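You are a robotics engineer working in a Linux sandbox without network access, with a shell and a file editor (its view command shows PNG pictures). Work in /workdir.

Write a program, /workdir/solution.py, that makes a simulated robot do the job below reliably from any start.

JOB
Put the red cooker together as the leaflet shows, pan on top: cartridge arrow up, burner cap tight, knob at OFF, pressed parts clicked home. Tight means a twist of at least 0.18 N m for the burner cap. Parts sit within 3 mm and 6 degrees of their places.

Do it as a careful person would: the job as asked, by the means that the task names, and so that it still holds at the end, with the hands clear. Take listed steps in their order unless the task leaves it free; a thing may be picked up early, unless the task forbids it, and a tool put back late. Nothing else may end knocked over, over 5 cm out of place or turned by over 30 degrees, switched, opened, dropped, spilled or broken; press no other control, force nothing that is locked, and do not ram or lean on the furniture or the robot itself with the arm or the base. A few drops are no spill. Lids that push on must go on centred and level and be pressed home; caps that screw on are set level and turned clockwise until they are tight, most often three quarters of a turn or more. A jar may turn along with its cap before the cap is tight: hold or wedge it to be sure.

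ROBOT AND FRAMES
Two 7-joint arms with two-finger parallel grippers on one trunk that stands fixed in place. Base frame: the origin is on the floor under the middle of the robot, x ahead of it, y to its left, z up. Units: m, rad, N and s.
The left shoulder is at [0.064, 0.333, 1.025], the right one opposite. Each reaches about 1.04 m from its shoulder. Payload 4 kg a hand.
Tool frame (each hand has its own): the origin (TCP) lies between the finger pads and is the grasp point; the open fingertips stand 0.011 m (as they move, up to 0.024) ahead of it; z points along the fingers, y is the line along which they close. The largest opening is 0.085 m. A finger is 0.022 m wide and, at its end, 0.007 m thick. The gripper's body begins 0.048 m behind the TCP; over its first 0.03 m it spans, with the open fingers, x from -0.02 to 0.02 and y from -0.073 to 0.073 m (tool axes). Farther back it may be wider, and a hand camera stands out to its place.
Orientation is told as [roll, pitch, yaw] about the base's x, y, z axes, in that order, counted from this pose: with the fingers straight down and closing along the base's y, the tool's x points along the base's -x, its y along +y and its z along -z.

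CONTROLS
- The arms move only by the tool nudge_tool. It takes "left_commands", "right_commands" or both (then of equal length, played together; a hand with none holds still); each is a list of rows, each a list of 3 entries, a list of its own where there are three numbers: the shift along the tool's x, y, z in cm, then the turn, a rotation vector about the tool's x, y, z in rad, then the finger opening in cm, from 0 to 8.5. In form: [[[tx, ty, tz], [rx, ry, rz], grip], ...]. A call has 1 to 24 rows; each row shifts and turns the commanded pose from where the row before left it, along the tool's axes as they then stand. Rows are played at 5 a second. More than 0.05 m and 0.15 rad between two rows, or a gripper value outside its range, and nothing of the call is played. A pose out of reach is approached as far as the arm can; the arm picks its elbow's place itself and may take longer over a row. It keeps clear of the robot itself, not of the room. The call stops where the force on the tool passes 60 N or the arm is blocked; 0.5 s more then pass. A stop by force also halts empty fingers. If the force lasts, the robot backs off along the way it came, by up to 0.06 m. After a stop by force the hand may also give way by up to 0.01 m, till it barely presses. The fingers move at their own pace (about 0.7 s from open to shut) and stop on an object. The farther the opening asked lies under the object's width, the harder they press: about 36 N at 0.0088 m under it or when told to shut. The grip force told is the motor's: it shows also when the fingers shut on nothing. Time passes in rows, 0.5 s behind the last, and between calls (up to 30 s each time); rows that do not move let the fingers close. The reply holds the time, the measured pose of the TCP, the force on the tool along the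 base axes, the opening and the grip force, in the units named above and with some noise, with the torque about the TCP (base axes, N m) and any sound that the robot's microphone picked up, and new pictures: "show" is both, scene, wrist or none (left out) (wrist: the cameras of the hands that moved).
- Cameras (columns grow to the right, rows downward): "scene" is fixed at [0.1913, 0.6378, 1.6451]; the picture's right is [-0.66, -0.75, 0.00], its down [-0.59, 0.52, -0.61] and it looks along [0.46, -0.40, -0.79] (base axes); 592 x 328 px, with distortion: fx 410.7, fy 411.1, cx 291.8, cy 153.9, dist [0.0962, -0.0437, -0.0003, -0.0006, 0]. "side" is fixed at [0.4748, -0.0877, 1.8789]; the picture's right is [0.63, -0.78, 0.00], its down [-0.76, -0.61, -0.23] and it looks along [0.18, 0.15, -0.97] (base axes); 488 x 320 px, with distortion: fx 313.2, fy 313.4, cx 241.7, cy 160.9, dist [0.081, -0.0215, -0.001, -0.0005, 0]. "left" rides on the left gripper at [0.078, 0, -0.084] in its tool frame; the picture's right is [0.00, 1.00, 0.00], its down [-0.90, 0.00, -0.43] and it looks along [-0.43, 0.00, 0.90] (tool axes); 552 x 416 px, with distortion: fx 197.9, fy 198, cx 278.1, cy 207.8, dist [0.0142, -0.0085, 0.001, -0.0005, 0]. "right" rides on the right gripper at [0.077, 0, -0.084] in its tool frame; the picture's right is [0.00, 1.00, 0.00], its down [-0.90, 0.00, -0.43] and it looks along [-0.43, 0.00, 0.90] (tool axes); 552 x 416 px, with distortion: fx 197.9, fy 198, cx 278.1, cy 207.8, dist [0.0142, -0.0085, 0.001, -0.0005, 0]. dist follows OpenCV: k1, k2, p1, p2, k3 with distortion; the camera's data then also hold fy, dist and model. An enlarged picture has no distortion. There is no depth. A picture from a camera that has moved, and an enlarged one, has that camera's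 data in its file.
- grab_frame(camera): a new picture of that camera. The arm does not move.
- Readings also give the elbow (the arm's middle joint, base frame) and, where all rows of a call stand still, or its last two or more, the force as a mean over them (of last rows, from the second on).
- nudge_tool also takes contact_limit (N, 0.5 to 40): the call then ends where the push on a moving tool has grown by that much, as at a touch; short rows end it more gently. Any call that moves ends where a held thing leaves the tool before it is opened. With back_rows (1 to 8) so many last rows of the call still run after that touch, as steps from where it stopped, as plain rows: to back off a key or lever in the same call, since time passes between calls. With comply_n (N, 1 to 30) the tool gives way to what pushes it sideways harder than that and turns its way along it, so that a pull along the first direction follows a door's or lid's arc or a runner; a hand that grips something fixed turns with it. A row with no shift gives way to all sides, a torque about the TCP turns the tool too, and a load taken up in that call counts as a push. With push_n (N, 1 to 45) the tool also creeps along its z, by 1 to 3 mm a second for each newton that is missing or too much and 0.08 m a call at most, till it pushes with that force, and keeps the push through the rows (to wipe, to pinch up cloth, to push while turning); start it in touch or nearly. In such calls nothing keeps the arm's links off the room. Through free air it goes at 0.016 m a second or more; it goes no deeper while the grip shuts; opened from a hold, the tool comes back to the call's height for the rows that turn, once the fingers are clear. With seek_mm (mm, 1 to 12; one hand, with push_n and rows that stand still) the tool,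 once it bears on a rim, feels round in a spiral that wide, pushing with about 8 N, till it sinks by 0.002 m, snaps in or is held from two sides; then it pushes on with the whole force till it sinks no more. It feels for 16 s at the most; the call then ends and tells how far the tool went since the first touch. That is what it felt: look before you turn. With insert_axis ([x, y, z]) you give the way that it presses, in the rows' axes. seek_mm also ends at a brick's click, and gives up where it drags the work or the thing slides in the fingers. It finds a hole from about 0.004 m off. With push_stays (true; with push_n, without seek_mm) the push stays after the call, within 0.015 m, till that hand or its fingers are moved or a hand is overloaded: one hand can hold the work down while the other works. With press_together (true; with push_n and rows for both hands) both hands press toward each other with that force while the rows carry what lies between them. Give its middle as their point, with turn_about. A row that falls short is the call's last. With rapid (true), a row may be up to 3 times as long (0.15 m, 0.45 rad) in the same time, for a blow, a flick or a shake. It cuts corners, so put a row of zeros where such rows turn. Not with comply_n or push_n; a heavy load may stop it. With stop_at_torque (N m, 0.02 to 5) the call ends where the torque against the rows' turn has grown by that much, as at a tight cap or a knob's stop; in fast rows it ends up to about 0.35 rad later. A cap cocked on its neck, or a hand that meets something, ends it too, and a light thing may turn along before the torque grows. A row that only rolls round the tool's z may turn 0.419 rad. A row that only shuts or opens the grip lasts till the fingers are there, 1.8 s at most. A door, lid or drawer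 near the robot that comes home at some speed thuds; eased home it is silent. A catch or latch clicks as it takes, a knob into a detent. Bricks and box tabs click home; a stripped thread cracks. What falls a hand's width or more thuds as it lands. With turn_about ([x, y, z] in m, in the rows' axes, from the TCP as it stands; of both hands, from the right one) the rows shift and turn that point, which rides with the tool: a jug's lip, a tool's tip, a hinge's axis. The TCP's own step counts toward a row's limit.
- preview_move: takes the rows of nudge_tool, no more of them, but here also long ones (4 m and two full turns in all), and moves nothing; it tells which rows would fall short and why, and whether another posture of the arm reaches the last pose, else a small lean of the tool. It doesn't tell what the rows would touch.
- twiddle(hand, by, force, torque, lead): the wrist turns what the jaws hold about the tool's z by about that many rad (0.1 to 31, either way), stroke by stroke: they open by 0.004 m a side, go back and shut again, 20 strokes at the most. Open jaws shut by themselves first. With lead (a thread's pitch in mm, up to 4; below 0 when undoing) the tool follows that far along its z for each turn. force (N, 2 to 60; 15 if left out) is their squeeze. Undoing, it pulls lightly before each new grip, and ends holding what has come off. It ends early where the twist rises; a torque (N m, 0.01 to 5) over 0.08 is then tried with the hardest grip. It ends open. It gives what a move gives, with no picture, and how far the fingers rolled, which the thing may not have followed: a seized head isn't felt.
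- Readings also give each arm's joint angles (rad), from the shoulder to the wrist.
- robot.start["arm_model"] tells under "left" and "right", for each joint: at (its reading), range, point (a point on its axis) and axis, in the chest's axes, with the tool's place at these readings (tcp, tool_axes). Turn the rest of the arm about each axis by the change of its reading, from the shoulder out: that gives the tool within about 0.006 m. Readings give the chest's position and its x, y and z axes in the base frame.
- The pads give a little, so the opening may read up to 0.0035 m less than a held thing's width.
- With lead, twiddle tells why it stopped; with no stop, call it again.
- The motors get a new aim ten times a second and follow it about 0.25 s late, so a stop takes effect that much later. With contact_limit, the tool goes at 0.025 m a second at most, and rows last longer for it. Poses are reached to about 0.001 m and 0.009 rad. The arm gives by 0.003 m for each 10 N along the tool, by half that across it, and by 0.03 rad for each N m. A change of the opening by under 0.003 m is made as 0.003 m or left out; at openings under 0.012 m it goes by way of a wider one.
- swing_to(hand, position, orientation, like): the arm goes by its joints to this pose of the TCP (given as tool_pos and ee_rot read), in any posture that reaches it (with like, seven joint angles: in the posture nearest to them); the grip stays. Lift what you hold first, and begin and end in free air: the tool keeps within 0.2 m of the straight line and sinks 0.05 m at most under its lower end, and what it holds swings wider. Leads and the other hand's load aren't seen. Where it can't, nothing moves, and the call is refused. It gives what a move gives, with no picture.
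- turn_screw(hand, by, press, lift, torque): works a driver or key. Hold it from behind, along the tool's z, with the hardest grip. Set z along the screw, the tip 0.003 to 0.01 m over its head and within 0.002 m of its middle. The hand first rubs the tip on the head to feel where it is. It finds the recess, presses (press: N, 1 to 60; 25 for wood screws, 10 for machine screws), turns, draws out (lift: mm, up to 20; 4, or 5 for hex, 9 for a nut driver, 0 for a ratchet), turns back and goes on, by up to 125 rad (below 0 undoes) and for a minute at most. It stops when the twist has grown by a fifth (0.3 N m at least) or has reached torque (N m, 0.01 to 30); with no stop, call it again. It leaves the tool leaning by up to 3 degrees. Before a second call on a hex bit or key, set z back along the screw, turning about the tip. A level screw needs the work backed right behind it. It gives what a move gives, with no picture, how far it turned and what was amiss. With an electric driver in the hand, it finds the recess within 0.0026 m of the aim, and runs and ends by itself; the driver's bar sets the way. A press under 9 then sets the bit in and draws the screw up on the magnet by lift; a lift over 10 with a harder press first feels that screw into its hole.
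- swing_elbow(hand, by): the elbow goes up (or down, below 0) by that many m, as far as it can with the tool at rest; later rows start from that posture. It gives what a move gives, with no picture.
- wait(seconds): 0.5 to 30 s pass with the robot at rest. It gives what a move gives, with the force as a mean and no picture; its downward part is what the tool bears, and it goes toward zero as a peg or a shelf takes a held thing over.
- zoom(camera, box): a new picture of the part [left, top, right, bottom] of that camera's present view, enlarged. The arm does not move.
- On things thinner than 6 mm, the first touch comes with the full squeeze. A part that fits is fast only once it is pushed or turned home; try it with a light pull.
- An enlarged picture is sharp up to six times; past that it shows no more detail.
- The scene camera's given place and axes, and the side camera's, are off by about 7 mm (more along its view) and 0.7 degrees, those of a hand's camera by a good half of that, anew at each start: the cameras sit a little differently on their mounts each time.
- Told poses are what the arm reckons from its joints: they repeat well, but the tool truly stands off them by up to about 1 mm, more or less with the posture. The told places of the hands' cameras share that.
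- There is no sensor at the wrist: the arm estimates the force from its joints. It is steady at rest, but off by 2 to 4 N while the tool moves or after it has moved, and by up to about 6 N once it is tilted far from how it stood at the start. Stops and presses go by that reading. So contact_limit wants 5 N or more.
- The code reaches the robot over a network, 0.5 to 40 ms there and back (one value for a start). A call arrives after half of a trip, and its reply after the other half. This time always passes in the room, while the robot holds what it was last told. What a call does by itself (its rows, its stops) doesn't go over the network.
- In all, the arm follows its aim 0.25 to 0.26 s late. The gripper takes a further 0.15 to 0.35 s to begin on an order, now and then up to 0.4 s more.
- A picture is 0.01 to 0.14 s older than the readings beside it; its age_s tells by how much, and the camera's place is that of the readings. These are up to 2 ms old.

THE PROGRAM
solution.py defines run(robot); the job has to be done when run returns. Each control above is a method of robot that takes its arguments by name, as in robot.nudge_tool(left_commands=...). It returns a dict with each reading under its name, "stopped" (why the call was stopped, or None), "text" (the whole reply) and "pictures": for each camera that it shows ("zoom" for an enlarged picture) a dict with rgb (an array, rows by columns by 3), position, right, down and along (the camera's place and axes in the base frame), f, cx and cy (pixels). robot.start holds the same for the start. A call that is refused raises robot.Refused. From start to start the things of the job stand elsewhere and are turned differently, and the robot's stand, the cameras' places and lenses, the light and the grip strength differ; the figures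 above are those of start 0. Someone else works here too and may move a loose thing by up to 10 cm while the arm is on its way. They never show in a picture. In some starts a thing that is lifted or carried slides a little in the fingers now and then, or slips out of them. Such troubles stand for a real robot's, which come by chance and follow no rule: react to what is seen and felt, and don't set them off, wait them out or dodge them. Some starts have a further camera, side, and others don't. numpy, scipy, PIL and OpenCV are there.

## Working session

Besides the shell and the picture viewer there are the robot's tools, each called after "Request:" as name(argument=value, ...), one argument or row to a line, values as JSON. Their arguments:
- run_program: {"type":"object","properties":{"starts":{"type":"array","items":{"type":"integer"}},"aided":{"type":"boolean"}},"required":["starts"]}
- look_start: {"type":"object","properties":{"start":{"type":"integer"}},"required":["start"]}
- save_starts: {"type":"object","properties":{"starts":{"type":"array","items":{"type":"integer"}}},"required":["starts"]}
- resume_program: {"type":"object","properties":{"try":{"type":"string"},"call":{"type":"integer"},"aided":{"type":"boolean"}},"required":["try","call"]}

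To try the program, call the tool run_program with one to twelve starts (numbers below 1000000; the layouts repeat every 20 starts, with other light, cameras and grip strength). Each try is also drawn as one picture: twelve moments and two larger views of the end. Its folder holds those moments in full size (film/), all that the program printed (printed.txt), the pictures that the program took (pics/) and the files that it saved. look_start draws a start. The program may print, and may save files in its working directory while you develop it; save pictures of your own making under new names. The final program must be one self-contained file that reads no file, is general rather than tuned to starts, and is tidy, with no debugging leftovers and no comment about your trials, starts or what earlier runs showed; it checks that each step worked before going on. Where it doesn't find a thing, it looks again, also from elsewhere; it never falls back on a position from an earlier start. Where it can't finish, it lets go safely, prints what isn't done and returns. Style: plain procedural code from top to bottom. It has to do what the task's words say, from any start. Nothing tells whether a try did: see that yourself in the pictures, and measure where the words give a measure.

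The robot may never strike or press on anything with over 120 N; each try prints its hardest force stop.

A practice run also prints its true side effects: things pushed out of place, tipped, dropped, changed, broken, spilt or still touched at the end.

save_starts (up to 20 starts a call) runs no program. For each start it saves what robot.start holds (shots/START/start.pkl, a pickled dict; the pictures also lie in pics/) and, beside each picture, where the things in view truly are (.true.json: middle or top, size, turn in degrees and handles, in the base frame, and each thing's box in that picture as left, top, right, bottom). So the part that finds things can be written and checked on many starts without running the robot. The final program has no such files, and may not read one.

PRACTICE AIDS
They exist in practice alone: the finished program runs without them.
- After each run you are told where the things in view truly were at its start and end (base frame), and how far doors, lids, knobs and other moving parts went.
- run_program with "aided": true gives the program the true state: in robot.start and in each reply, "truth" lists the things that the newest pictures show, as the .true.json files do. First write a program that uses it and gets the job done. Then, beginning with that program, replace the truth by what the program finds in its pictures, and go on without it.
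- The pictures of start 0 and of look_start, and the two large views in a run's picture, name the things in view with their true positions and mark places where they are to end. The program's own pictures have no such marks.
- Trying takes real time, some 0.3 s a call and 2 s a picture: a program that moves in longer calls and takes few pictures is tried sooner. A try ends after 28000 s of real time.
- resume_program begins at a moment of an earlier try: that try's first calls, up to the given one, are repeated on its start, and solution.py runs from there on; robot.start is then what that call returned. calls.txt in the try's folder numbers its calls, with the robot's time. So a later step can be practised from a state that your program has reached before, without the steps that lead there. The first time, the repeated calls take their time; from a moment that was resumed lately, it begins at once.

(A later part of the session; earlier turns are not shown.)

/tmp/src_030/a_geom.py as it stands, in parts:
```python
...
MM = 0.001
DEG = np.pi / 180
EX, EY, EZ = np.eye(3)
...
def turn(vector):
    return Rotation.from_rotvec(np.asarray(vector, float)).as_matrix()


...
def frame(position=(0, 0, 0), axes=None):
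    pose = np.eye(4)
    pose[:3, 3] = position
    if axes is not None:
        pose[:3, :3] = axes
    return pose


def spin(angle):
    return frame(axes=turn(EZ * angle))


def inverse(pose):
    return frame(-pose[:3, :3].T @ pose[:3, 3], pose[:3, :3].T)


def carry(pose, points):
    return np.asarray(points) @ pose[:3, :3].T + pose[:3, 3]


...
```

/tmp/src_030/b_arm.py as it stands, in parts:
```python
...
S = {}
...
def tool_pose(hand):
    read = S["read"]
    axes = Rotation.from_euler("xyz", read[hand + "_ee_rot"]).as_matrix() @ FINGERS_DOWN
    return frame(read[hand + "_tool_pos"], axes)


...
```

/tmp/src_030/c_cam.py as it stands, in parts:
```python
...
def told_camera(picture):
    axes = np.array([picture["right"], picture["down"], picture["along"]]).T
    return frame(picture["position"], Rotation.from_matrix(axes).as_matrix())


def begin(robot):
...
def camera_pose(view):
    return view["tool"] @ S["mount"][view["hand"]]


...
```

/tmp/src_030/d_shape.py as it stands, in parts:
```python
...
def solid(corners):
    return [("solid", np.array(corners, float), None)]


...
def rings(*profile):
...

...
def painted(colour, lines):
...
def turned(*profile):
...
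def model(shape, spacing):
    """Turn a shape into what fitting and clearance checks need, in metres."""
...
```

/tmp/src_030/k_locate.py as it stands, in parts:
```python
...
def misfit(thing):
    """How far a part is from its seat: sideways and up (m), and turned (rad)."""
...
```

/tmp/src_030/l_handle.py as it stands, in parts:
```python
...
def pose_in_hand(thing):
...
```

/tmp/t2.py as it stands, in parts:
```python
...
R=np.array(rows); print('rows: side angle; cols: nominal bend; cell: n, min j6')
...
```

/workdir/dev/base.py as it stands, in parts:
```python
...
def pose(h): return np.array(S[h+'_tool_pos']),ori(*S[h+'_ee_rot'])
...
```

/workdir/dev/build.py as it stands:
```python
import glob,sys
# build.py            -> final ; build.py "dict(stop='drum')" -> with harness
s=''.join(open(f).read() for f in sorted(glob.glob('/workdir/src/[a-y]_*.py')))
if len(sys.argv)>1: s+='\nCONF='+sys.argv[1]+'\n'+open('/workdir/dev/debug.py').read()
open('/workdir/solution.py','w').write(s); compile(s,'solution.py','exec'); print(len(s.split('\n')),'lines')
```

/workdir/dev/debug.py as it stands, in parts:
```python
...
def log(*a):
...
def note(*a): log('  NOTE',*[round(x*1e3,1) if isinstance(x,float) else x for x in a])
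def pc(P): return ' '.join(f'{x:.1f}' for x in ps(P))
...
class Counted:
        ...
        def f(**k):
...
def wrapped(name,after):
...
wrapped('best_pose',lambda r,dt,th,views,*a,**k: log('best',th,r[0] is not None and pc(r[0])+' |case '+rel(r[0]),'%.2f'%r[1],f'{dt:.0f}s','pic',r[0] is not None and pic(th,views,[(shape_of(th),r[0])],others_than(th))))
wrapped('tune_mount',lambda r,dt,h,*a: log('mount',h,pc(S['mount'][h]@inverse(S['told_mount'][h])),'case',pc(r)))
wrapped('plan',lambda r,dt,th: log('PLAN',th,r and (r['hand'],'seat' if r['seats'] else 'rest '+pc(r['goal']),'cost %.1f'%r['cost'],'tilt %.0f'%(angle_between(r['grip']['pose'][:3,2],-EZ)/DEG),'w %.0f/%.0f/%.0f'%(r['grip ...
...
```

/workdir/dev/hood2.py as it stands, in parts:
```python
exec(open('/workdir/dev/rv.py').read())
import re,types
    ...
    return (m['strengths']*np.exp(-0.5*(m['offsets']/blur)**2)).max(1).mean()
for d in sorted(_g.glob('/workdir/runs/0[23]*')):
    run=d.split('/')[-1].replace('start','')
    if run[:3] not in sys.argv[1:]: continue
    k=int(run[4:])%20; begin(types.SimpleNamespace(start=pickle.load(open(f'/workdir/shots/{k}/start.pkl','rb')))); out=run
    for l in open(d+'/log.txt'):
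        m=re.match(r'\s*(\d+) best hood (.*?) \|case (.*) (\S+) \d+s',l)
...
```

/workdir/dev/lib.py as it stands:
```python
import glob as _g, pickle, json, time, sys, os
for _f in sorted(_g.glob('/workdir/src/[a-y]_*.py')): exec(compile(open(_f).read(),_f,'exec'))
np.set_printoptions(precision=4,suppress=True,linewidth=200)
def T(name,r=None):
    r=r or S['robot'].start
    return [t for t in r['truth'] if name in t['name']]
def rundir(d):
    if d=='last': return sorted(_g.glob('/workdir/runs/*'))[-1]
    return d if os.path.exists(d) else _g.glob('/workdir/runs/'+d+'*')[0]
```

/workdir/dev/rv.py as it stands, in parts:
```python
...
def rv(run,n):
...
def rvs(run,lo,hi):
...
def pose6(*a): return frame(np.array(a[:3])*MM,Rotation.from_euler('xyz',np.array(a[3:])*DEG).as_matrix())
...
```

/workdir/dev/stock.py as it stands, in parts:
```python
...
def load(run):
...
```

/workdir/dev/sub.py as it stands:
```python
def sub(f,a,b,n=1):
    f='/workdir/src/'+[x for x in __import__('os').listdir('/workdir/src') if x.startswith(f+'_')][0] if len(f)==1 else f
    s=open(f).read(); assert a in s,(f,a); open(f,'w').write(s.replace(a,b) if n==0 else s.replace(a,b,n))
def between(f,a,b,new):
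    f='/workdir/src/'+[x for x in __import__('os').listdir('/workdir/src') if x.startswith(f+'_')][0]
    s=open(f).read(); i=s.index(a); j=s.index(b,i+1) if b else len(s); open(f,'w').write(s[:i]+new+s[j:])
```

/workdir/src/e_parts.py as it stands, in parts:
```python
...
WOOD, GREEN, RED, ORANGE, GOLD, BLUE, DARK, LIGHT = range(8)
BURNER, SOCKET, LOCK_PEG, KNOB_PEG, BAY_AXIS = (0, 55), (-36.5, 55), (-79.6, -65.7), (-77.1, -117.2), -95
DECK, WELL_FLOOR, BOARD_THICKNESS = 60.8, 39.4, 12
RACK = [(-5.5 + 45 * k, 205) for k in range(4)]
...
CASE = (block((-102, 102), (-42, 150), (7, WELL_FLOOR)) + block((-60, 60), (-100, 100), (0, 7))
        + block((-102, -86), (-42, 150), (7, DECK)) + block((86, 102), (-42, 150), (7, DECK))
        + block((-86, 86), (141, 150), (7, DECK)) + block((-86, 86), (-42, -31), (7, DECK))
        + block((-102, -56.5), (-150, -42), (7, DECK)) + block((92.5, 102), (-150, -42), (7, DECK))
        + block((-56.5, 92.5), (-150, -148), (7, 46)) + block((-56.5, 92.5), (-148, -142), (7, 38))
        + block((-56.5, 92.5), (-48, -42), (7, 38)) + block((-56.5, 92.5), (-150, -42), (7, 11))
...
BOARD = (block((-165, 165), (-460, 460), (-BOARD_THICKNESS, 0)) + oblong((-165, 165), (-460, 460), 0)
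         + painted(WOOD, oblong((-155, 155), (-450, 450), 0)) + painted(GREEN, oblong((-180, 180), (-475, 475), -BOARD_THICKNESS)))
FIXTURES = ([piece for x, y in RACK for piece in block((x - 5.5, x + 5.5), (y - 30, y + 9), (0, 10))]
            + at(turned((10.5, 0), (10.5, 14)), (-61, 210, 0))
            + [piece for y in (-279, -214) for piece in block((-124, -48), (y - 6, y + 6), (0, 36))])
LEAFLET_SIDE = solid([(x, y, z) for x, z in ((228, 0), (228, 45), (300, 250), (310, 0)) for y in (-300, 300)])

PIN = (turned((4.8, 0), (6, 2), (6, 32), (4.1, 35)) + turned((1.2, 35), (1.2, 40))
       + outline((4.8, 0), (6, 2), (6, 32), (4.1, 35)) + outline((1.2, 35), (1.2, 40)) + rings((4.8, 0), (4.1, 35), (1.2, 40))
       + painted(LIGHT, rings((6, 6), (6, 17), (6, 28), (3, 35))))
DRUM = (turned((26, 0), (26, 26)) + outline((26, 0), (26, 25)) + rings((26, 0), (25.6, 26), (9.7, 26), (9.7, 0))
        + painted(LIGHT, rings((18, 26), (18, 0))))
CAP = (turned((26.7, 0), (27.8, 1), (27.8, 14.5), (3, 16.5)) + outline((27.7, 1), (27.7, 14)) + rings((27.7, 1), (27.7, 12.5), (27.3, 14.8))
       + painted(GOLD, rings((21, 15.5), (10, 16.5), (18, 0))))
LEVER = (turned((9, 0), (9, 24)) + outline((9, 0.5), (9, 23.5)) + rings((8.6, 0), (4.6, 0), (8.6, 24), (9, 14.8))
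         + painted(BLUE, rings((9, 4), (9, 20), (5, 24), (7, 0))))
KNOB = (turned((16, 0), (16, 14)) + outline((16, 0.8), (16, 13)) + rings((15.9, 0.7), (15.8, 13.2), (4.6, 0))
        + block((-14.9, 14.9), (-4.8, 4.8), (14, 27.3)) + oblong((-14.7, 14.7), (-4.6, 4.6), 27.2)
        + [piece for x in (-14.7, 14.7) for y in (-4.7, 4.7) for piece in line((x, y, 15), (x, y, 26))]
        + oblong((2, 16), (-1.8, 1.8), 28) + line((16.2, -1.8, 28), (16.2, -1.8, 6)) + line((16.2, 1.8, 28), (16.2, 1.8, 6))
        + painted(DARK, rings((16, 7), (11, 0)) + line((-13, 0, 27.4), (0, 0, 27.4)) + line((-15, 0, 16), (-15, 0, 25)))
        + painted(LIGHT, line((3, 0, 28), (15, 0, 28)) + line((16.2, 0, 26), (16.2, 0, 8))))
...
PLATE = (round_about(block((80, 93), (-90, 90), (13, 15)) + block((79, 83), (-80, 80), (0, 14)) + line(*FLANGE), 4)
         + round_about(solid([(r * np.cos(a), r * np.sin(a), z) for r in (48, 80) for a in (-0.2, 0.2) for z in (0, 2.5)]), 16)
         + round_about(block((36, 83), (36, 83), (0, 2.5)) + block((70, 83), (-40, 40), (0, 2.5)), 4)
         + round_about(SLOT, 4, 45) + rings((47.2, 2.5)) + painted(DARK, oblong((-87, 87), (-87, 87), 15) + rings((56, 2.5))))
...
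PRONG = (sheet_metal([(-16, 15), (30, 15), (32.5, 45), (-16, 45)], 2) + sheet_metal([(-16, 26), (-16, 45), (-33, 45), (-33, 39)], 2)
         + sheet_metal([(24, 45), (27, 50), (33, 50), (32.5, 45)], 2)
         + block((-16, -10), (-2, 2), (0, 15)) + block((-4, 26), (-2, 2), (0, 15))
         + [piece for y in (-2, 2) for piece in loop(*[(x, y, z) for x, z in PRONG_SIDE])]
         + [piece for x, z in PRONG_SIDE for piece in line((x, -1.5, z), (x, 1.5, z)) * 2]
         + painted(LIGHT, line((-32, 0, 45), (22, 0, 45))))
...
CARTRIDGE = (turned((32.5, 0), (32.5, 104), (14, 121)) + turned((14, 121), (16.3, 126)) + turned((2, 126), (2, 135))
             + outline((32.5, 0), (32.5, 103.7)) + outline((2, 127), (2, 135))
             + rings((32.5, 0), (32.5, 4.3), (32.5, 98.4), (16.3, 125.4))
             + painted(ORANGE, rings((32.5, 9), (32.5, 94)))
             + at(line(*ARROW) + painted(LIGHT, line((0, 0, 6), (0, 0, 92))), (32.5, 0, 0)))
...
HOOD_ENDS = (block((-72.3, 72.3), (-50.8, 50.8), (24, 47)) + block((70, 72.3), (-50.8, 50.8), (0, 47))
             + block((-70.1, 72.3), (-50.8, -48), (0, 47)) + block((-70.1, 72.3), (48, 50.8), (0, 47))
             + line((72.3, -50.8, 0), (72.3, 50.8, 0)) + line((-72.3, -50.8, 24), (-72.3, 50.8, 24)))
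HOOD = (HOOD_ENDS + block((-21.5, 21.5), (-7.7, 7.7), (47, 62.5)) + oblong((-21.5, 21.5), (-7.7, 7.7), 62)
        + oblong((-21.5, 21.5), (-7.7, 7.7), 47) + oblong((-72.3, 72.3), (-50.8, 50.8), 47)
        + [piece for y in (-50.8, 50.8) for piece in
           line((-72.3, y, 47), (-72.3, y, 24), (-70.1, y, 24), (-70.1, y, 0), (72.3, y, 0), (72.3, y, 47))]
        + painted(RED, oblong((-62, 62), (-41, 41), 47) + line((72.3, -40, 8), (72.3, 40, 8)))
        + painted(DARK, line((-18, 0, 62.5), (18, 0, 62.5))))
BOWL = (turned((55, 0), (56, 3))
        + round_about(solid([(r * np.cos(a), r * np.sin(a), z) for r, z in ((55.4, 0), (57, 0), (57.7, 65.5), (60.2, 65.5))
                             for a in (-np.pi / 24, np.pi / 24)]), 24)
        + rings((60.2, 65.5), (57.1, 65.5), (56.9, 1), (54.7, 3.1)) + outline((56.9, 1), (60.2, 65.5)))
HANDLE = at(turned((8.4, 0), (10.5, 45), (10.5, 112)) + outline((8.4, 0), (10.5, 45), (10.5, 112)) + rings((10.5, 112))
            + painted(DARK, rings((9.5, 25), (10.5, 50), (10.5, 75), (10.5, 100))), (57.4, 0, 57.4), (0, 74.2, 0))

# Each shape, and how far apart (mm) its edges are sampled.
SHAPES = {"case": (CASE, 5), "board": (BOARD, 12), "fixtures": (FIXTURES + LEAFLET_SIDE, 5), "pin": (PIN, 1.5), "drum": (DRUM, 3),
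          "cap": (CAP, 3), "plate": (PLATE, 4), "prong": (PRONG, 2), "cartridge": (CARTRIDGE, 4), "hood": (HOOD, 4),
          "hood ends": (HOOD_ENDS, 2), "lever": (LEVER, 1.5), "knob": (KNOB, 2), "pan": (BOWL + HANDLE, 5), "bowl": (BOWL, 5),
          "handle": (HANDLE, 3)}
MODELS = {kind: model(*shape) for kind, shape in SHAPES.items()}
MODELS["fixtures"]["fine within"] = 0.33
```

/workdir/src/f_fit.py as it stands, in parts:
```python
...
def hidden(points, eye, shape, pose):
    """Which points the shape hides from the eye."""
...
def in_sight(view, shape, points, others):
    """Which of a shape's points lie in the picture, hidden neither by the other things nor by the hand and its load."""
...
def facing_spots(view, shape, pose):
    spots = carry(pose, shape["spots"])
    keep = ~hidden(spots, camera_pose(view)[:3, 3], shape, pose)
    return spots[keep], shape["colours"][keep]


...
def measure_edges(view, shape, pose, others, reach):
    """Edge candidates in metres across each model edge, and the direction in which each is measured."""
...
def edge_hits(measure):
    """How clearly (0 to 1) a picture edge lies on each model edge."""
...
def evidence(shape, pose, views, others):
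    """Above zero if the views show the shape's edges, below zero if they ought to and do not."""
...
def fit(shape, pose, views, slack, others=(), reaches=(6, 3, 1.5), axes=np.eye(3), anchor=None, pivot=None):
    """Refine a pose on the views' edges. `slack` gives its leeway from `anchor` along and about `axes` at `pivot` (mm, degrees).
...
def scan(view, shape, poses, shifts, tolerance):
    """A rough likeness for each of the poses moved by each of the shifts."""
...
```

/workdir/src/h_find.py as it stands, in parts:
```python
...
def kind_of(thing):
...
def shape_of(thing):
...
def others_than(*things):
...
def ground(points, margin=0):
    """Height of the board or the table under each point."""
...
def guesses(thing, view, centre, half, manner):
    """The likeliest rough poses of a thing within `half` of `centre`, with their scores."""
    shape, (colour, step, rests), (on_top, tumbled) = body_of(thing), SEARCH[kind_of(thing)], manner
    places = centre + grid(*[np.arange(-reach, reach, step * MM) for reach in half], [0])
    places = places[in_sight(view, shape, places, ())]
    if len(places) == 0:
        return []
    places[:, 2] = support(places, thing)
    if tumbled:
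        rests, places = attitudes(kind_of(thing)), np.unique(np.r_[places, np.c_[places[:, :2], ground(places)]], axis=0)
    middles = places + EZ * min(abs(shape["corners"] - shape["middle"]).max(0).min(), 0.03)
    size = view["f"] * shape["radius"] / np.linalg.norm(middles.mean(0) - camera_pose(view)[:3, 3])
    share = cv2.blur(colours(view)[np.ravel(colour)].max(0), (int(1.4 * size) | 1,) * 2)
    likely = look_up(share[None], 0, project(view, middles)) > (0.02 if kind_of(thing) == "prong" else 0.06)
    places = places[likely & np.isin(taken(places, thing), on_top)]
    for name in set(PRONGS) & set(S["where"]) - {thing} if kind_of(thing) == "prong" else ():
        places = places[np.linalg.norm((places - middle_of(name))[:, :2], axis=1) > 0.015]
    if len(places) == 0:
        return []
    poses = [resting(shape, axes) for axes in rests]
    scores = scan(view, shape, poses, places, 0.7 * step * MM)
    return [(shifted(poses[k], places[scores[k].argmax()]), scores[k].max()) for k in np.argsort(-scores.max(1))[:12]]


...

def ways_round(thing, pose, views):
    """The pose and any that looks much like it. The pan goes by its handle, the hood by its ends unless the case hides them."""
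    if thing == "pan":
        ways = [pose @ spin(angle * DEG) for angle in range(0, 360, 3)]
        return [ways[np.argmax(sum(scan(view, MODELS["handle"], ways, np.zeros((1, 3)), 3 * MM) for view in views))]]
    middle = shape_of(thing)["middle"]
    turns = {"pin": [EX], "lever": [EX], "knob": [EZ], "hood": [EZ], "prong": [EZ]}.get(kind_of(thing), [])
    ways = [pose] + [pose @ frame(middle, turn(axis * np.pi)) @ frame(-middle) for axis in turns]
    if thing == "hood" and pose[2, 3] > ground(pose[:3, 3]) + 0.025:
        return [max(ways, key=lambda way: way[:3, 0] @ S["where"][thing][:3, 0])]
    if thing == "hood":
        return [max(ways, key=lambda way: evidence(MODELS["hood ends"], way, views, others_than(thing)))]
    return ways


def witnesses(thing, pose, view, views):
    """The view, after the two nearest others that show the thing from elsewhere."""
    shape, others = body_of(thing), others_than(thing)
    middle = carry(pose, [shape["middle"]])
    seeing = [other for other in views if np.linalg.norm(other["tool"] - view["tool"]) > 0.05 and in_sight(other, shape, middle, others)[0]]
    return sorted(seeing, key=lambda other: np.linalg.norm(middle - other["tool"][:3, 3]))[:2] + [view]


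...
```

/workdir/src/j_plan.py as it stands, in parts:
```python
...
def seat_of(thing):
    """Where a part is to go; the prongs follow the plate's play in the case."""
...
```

View /workdir/v/a.jpg

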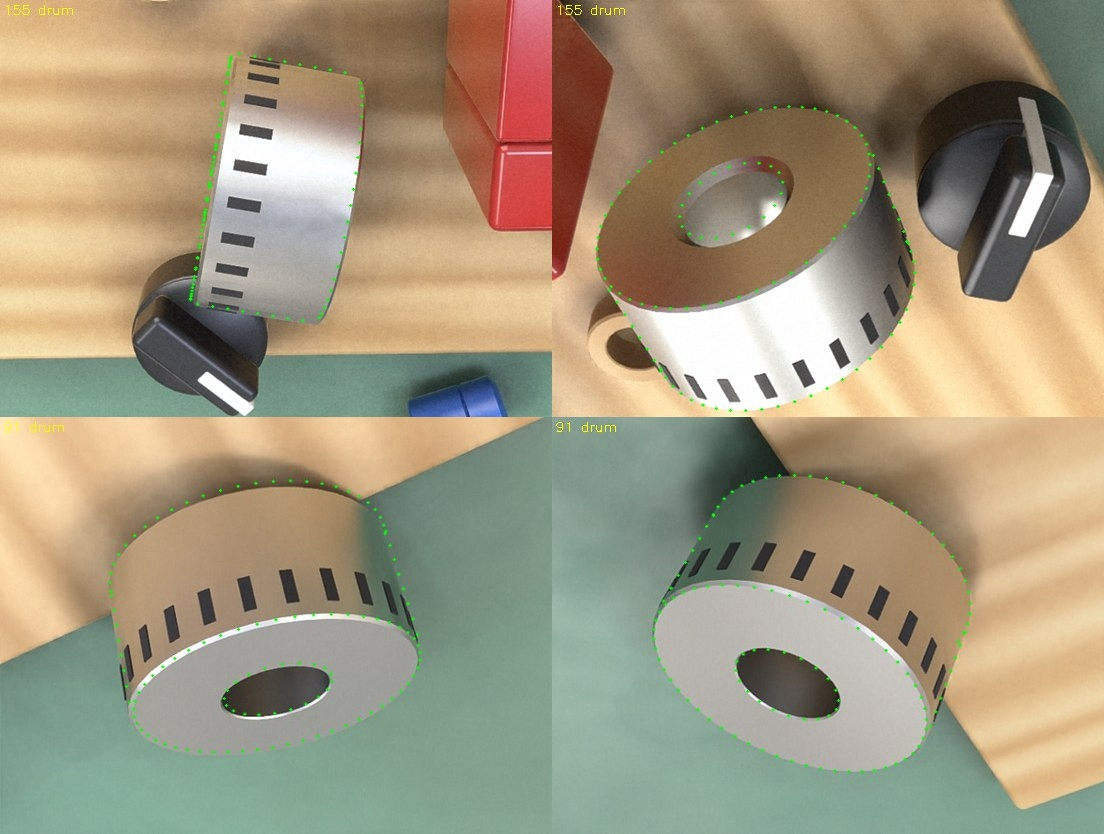

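```bash
cd /workdir; cat > dev/drum.py <<'E'
exec(open('/workdir/dev/rv.py').read())
import re,types
def drums():
  for d in sorted(_g.glob('/workdir/runs/0[23]*')):
    run=d.split('/')[-1].replace('start','')
    if run[:3] not in sys.argv[1:]: continue
    k=int(run[4:])%20; begin(types.SimpleNamespace(start=pickle.load(open(f'/workdir/shots/{k}/start.pkl','rb'))))
    for l in open(d+'/log.txt'):
        m=re.match(r'\s*(\d+) best drum (.*?) \|case (.*) (\S+) \d+s',l)
        if not m or (float(m[4])<0.42 and (run,m[1])!=('029_271','155')): continue
        n=int(m[1]); vs=rvs(run,n-9,n); on=misfit('drum')[0]<0.02; vs=vs[-4::2] if on else vs[-2:]
        yield run,n,on,vs,pose6(*map(float,m[2].split())),float(m[4])
if sys.argv[0].endswith('drum.py'):
  zs=np.arange(2,25,0.5); R=[]
  M=[model(turned((26,0),(26,26))+rings((26,z)),2) for z in zs]
  for run,n,on,vs,P,sc in drums():
    R.append([np.mean(np.concatenate([edge_hits(m) for m in [measure_edges(v,s,P,others_than('drum'),1.5*MM) for v in vs] if m] or [[0]])) for s in M])
  print(dict(zip(zs.tolist(),np.mean(R,0).round(2).tolist())))
E
python3 dev/drum.py 030
```

```text
{2.0: 0.39, 2.5: 0.33, 3.0: 0.3, 3.5: 0.28, 4.0: 0.26, 4.5: 0.25, 5.0: 0.24, 5.5: 0.24, 6.0: 0.24, 6.5: 0.23, 7.0: 0.23, 7.5: 0.23, 8.0: 0.23, 8.5: 0.23, 9.0: 0.24, 9.5: 0.24, 10.0: 0.24, 10.5: 0.25, 11.0: 0.25, 11.5: 0.25, 12.0: 0.26, 12.5: 0.27, 13.0: 0.28, 13.5: 0.29, 14.0: 0.31, 14.5: 0.33, 15.0: 0.37, 15.5: 0.42, 16.0: 0.48, 16.5: 0.52, 17.0: 0.54, 17.5: 0.54, 18.0: 0.52, 18.5: 0.51, 19.0: 0.5, 19.5: 0.5, 20.0: 0.49, 20.5: 0.5, 21.0: 0.51, 21.5: 0.51, 22.0: 0.54, 22.5: 0.57, 23.0: 0.59, 23.5: 0.59, 24.0: 0.61, 24.5: 0.66}
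```

```bash
cd /workdir; python3 - <<'E'
import sys; sys.path.insert(0,'dev')
from sub import *
sub('e','''        + painted(LIGHT, rings((18, 26), (18, 0))))
''','''        + painted(LIGHT, rings((18, 26), (18, 0), (26, 13))))
DRUM_SLOTS = turned((26, 0), (26, 26)) + rings((26, 17), (26, 20))
''')
between('e','# Each shape, and how far apart','',
'''# Each shape, and how far apart (mm) its edges are sampled.
SHAPES = {"case": (CASE, 5), "board": (BOARD, 12), "fixtures": (FIXTURES + LEAFLET_SIDE, 5), "pin": (PIN, 1.5), "drum": (DRUM, 3),
          "cap": (CAP, 3), "plate": (PLATE, 4), "prong": (PRONG, 2), "cartridge": (CARTRIDGE, 4), "hood": (HOOD, 4),
          "lever": (LEVER, 1.5), "knob": (KNOB, 2), "pan": (BOWL + HANDLE, 5), "bowl": (BOWL, 5), "handle": (HANDLE, 3)}
MODELS = {kind: model(*shape) for kind, shape in SHAPES.items()}
MODELS["fixtures"]["fine within"] = 0.33
# The drum mirrors its surroundings, so only its uppermost part shows its own colour.
MODELS["drum"]["painted down to"] = 7 * MM
# What tells one end of a part from the other.
END_MARKS = {"hood": model(HOOD_ENDS, 2), "drum": model(DRUM_SLOTS, 2)}
''')
sub('f','''    keep = ~hidden(spots, camera_pose(view)[:3, 3], shape, pose)
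    return spots''','''    keep = ~hidden(spots, camera_pose(view)[:3, 3], shape, pose)
    keep &= spots[:, 2] > spots[:, 2].max(initial=0) - shape.get("painted down to", 1)
    return spots''')
between('h','def ways_round','def witnesses','''def ways_round(thing, pose, views):
    """The pose and any that looks much like it, unless a handle or end marks decide. The case hides those of a seated hood."""
    if thing == "pan":
        ways = [pose @ spin(angle * DEG) for angle in range(0, 360, 3)]
        return [ways[np.argmax(sum(scan(view, MODELS["handle"], ways, np.zeros((1, 3)), 3 * MM) for view in views))]]
    middle = shape_of(thing)["middle"]
    turns = {"pin": [EX], "drum": [EX], "lever": [EX], "knob": [EZ], "hood": [EZ], "prong": [EZ]}.get(kind_of(thing), [])
    ways = [pose] + [pose @ frame(middle, turn(axis * np.pi)) @ frame(-middle) for axis in turns]
    if thing == "hood" and pose[2, 3] > ground(pose[:3, 3]) + 0.025:
        return [max(ways, key=lambda way: way[:3, 0] @ S["where"][thing][:3, 0])]
    if thing in END_MARKS:
        return [max(ways, key=lambda way: evidence(END_MARKS[thing], way, views, others_than(thing)) + 3 * way[2, 2])]
    return ways


''')
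E
cat > /tmp/t2.py <<'E'
import sys; sys.argv=['x','026','027','029','030']
exec(open('/workdir/dev/drum.py').read())
out=''
for run,n,on,vs,P,sc in drums():
    mid=shape_of('drum')['middle']; F=P@frame(mid,turn(EX*np.pi))@frame(-mid)
    e=[evidence(END_MARKS['drum'],w,vs,others_than('drum')) for w in (P,F)]
    out+=' %s%s:%.2f>%.2f(%.0f)'%(run[4:],'S' if on else '',sc,fit(shape_of('drum'),P,vs,(6,6,6,15,15,15),others_than('drum'),(4,2.5,1.5))[1],e[0]-e[1])
print(out)
E
python3 /tmp/t2.py
```

```text
 240:0.71>0.71(48) 240S:0.75>0.75(37) 241:0.74>0.75(52) 241S:0.85>0.85(25) 242:0.81>0.80(46) 242S:0.89>0.88(27) 244:0.68>0.67(56) 244S:0.77>0.76(32) 245:0.66>0.66(58) 245S:0.84>0.85(27) 248:0.72>0.71(57) 248S:0.87>0.87(35) 249:0.80>0.80(26) 249S:0.82>0.82(35) 250:0.74>0.73(55) 250S:0.83>0.83(41) 243:0.75>0.74(41) 243S:0.81>0.81(16) 246:0.73>0.73(43) 246S:0.82>0.82(34) 247:0.73>0.73(45) 247S:0.79>0.79(29) 251:0.75>0.75(48) 251S:0.83>0.83(38) 252:0.72>0.72(54) 252S:0.78>0.78(36) 253:0.71>0.71(50) 253S:0.77>0.77(47) 254:0.74>0.73(58) 254S:0.84>0.85(32) 255:0.66>0.65(53) 255S:0.81>0.81(48) 256:0.69>0.68(42) 256S:0.88>0.88(31) 257:0.76>0.74(48) 257S:0.81>0.82(38) 263:0.72>0.72(50) 263:0.64>0.66(-42) 263S:0.80>0.80(-21) 266:0.79>0.79(49) 266S:0.86>0.86(46) 269:0.80>0.79(42) 269S:0.83>0.84(47) 271:0.82>0.82(42) 271:0.36>0.69(-22) 271:0.37>0.69(-25) 271:0.42>0.31(22) 271:0.56>0.55(34) 275:0.74>0.74(49) 275S:0.82>0.82(41) 280:0.73>0.72(56) 280S:0.83>0.84(42) 283:0.68>0.68(50) 283S:0.80>0.80(31) 286:0.71>0.69(48) 286S:0.85>0.85(31) 287:0.71>0.71(56) 287S:0.84>0.84(32) 289:0.70>0.69(52) 289S:0.78>0.78(43) 291:0.77>0.77(45) 291S:0.77>0.76(41) 292:0.76>0.77(49) 292:0.81>0.80(47) 292S:0.87>0.87(31) 295:0.75>0.75(52) 295S:0.78>0.78(29)
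```

```bash
cd /workdir; cat src/g_cal.py; grep -n "told_mount\|note(" src/*.py | cut -c1-120; cat dev/mc.py | head -50
```

```text
# ---------------------------------------------------------------- where the hand cameras really sit

def pad_views(hand):
    return [look(hand, carry(tool_pose(hand), ball((0, side * 46 * MM, -8 * MM), 0.03))) for side in (1, -1)]


def mount_from_pads(hand, pads):
    """Shift the camera's mount so that the finger pads show where they are."""
    shape, tool = hand_in(pads[0])
    shifts = grid(*[np.arange(-12, 13, 1.5) * MM] * 3)
    scores = sum(scan(view, shape, [tool], shifts, 1.2 * MM)[0] for view in pads)
    fits = [fit(shape, shifted(tool, shifts[k]), pads, (3, 3, 3, 0.5, 0.5, 0.5), reaches=(3, 1.5, 1.5))
            for k in np.argsort(-scores)[:10]]
    seen, _ = max(fits, key=lambda found: found[1])
    S["mount"][hand] = inverse(seen) @ tool @ S["mount"][hand]


def tune_mount(hand, pads, views, case):
    """Fit the camera's mount and the case's pose together, on the pads and on several views of the case."""
    leeway = np.r_[[3 * MM] * 3, [0.7 * DEG] * 3, [5 * MM] * 3, [0.05 * DEG] * 2, DEG,
                   np.tile([0.4 * MM] * 3 + [0.1 * DEG] * 3, len(views))]
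    state = np.zeros(len(leeway))
    for reach in (6, 4, 3, 2, 1.5):
        measures, slopes = [], []
        for k, view in enumerate(views + pads):
            tool, own = view["tool"], slice(12 + 6 * k, 18 + 6 * k)
            if k < len(views):
                measure = measure_edges(view, MODELS["case"], nudged(case, state[own], tool[:3, 3], np.eye(3)), (), reach * MM)
            else:
                measure = measure_edges(view, *hand_in(view), (), 1.5 * MM)
            if measure:
                slope = np.zeros((len(measure["ways"]), len(leeway)))
                slope[:, :6] = -leverage(measure, tool[:3, 3], tool[:3, :3])
                if k < len(views):
                    slope[:, 6:12] = leverage(measure, case[:3, 3], np.eye(3))
                    slope[:, own] = leverage(measure, tool[:3, 3], np.eye(3))
                measures.append(measure)
                slopes.append(slope)
        change = solve_edges(measures, slopes, leeway, state, reach * MM)
        state += change
        S["mount"][hand] = frame(change[:3], turn(change[3:6])) @ S["mount"][hand]
        case = nudged(case, change[6:12], case[:3, 3], np.eye(3))
    return case


def note_cast(hand, views):
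    """The camera's colour cast, from the wood of the board."""
    red, blue = np.concatenate([np.reshape(tints(view["rgb"]), (2, -1)) for view in views], axis=1)
    wood = np.hypot(red - 0.22, blue + 0.32) < 0.17
    if wood.mean() > 0.03:
        S["cast"][hand] = (np.median(red[wood]) - 0.22, np.median(blue[wood]) + 0.32)
    for view in views:
        view.pop("colours", None)
src/c_cam.py:12:    S.update(robot=robot, read=dict(robot.start), grip={}, told_mount={}, mount={}, lens={}, cast={},
src/c_cam.py:17:        S["told_mount"][hand] = inverse(tool_pose(hand)) @ told_camera(picture)
src/c_cam.py:18:        S["mount"][hand] = S["told_mount"][hand].copy()
src/l_handle.py:117:    note("touch", thing, (pose_in_hand(thing) - goal)[2, 3])
src/l_handle.py:121:        note("sought", thing, (pose_in_hand(thing) - goal)[2, 3], (pose_in_hand(thing) - goal)[:2, 3
src/l_handle.py:230:    note("fastened", thing, S["fast"][thing], pose_in_hand(thing)[2, 3] - seat_of(thing)[2, 3])
# mc.py seed n kinds... : random resting poses -> plan chains
exec(open('/workdir/dev/world.py').read().split("if __name__")[0])
import warnings; warnings.filterwarnings('ignore')
rng=np.random.default_rng(int(sys.argv[1]))
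def rand_axes(k):
    yaw=turn(EZ*rng.uniform(0,7)); lie=yaw@turn(EY*-np.pi/2)@turn(EZ*rng.uniform(0,7))
    o={'pin':[lie],'lever':[lie,lie,lie,yaw,yaw@turn(EX*np.pi)],'drum':[yaw,lie],'knob':[yaw,lie],'cartridge':[lie],'prong':[yaw@turn(EX*np.pi/2),yaw@turn(EX*-np.pi/2)]}.get(k,[yaw])
    return o[rng.integers(len(o))]
def chain(th):
    o=''
    for n in range(6):
        p=None if lies_under_something(th) else plan(th); tag=''
        if p is None and not lies_under_something(th): p=plan_shift(th); tag='S'
        if p is None: return False,o+('UNDER' if lies_under_something(th) else '')+('rake' if plan_rake(th) else 'NONE')
        o+=f"{tag}{p['hand'][0]}{angle_between(p['grip']['pose'][:3,2],-EZ)/DEG:.0f}c{p['cost']:.0f}>"
        S['where'][th]=p['goal']; S['hand']=p['hand']
        if p['seats']: return True,o
    return False,o+'LOOP'
if sys.argv[0].endswith('mc.py'):
  for kind in sys.argv[3:]:
    good=0; t0=time.time(); lens=[]
    for i in range(int(sys.argv[2])):
        k=int(rng.integers(20)); world(k); th=kind if kind!='prong' else PRONGS[rng.integers(4)]
        if any(t not in S['where'] for t in ORDER): world(0); k=0
        for t in ORDER[:ORDER.index(th)]: S['where'][t]=seat_of(t); add_to_cooker(t)
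        things=obstacles(th); sh=shape_of(th)
        while True:
            P=shifted(resting(sh,rand_axes(kind)),np.array([rng.uniform(0.495,0.86),rng.uniform(-0.4,0.5),0]))
            pts=carry(P,cloud(sh)); g=ground(pts); P[2,3]+=(g-pts[:,2]).max(); pts=carry(P,cloud(sh))
            if ground(carry(P,sh['middle']))==g.max() and things.query(pts[:,:],distance_upper_bound=.003)[0].min()>0.002 and not taken(carry(P,[sh['middle']]),th)[0]: break
        S['where'][th]=P; m=middle_of(th); ok,o=chain(th); good+=ok; lens.append(o.count('>'))
        if not ok: print('  ',k,th,(m*1e3).round(),'pose6(%s)'%','.join('%.1f'%x for x in np.r_[P[:3,3]*1e3,Rotation.from_matrix(P[:3,:3]).as_euler('xyz')/DEG]),o,flush=True)
    print(kind,good,'/',sys.argv[2],np.bincount(lens),'%.0fs'%(time.time()-t0),flush=True)
```

```bash
cd /workdir; python3 - <<'E'
import sys,re; sys.path.insert(0,'dev')
from sub import *
s=open('src/l_handle.py').read(); s=re.sub(r'\n +note\(.*','',s); open('src/l_handle.py','w').write(s)
sub('c','told_mount={}, ','')
sub('c','''        S["told_mount"][hand] = inverse(tool_pose(hand)) @ told_camera(picture)
        S["mount"][hand] = S["told_mount"][hand].copy()
''','''        S["mount"][hand] = inverse(tool_pose(hand)) @ told_camera(picture)
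''')
sub('h','''    places = places[in_sight(view, shape, places, ())]
''','''    places = places[in_sight(view, shape, places, ()) & (carry(inverse(S["where"]["board"]), places)[:, 0] < LEAFLET_FOOT * MM)]
''')
sub('e','''LEAFLET_SIDE = solid([(x, y, z) for x, z in ((228, 0), (228, 45), (300, 250), (310, 0)) for y in (-300, 300)])''',
'''LEAFLET_SIDE = solid([(x, y, z) for x, z in ((228, 0), (228, 45), (300, 250), (310, 0)) for y in (-300, 300)])''')
sub('e','''DECK, WELL_FLOOR, BOARD_THICKNESS = 60.8, 39.4, 12''','''DECK, WELL_FLOOR, BOARD_THICKNESS, LEAFLET_FOOT = 60.8, 39.4, 12, 215''')
sub('dev/debug.py',"pc(S['mount'][h]@inverse(S['told_mount'][h])),","")
open('dev/debug.py','a').write('''
wrapped('set_into',lambda r,dt,th,goal,*a: note('into',th,r,(pose_in_hand(th)-goal)[:3,3]*1e3))
_letgo=let_go
def let_go(th,w):
    if np.linalg.norm((pose_in_hand(th)-seat_of(th))[:2,3])<0.01: note('fastened',th,S['fast'].get(th),(pose_in_hand(th)-seat_of(th))[2,3])
    _letgo(th,w)
''')
sub('dev/sm',"show='sought' in s and 'pin' not in s or","show=('into' in s and 'False' in s) or")
sub('dev/mc.py',"'drum':[yaw,lie]","'drum':[yaw@turn(EX*np.pi),lie]")
E
grep -n "told_mount" dev/*.py | cut -c1-80; grep -n "WORK_AREA" src/*.py | cut -c1-150; timeout 560 python3 dev/mc.py 1 24 drum
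```

```text
dev/ba.py:25:    m0=S['told_mount'][h]
dev/collect.py:42:    pickle.dump((V,{k:S[k] for k in('mount','told_mount','lens
dev/t1.py:13:        print(k,h,np.round(S['cast'][h],2),'pads',ps(m1@inverse(S['
dev/t2.py:22:for h in HANDS: print(h,ps(inverse(S['told_mount'][h])@S['mount'][h
src/k_locate.py:5:WORK_AREA = np.array([0.69, 0.1, 0.75])
src/k_locate.py:24:    middle = np.array([WORK_AREA[0], y, WORK_AREA[2]])
src/k_locate.py:32:    views = [overview(hand, WORK_AREA[1] + y + sideways, outward) for hand, y in stops]
src/k_locate.py:104:    S["where"]["board"], found = frame(WORK_AREA), False
   8 drum [ 642. -217.  765.] pose6(642.1,-216.9,778.0,180.0,0.0,-178.1) rake
   17 drum [833. 160. 778.] pose6(846.1,158.0,777.6,-90.0,77.9,80.7) NONE
   5 drum [ 799. -353.  765.] pose6(799.1,-353.5,778.0,-180.0,0.0,-160.1) rake
drum 21 / 24 [ 3  4 10  7] 53s
```

```bash
cd /workdir; python3 dev/build.py "dict(go_on=True)"; rm -rf /tmp/src_031; cp -r src /tmp/src_031
```

```text
2049 lines
```

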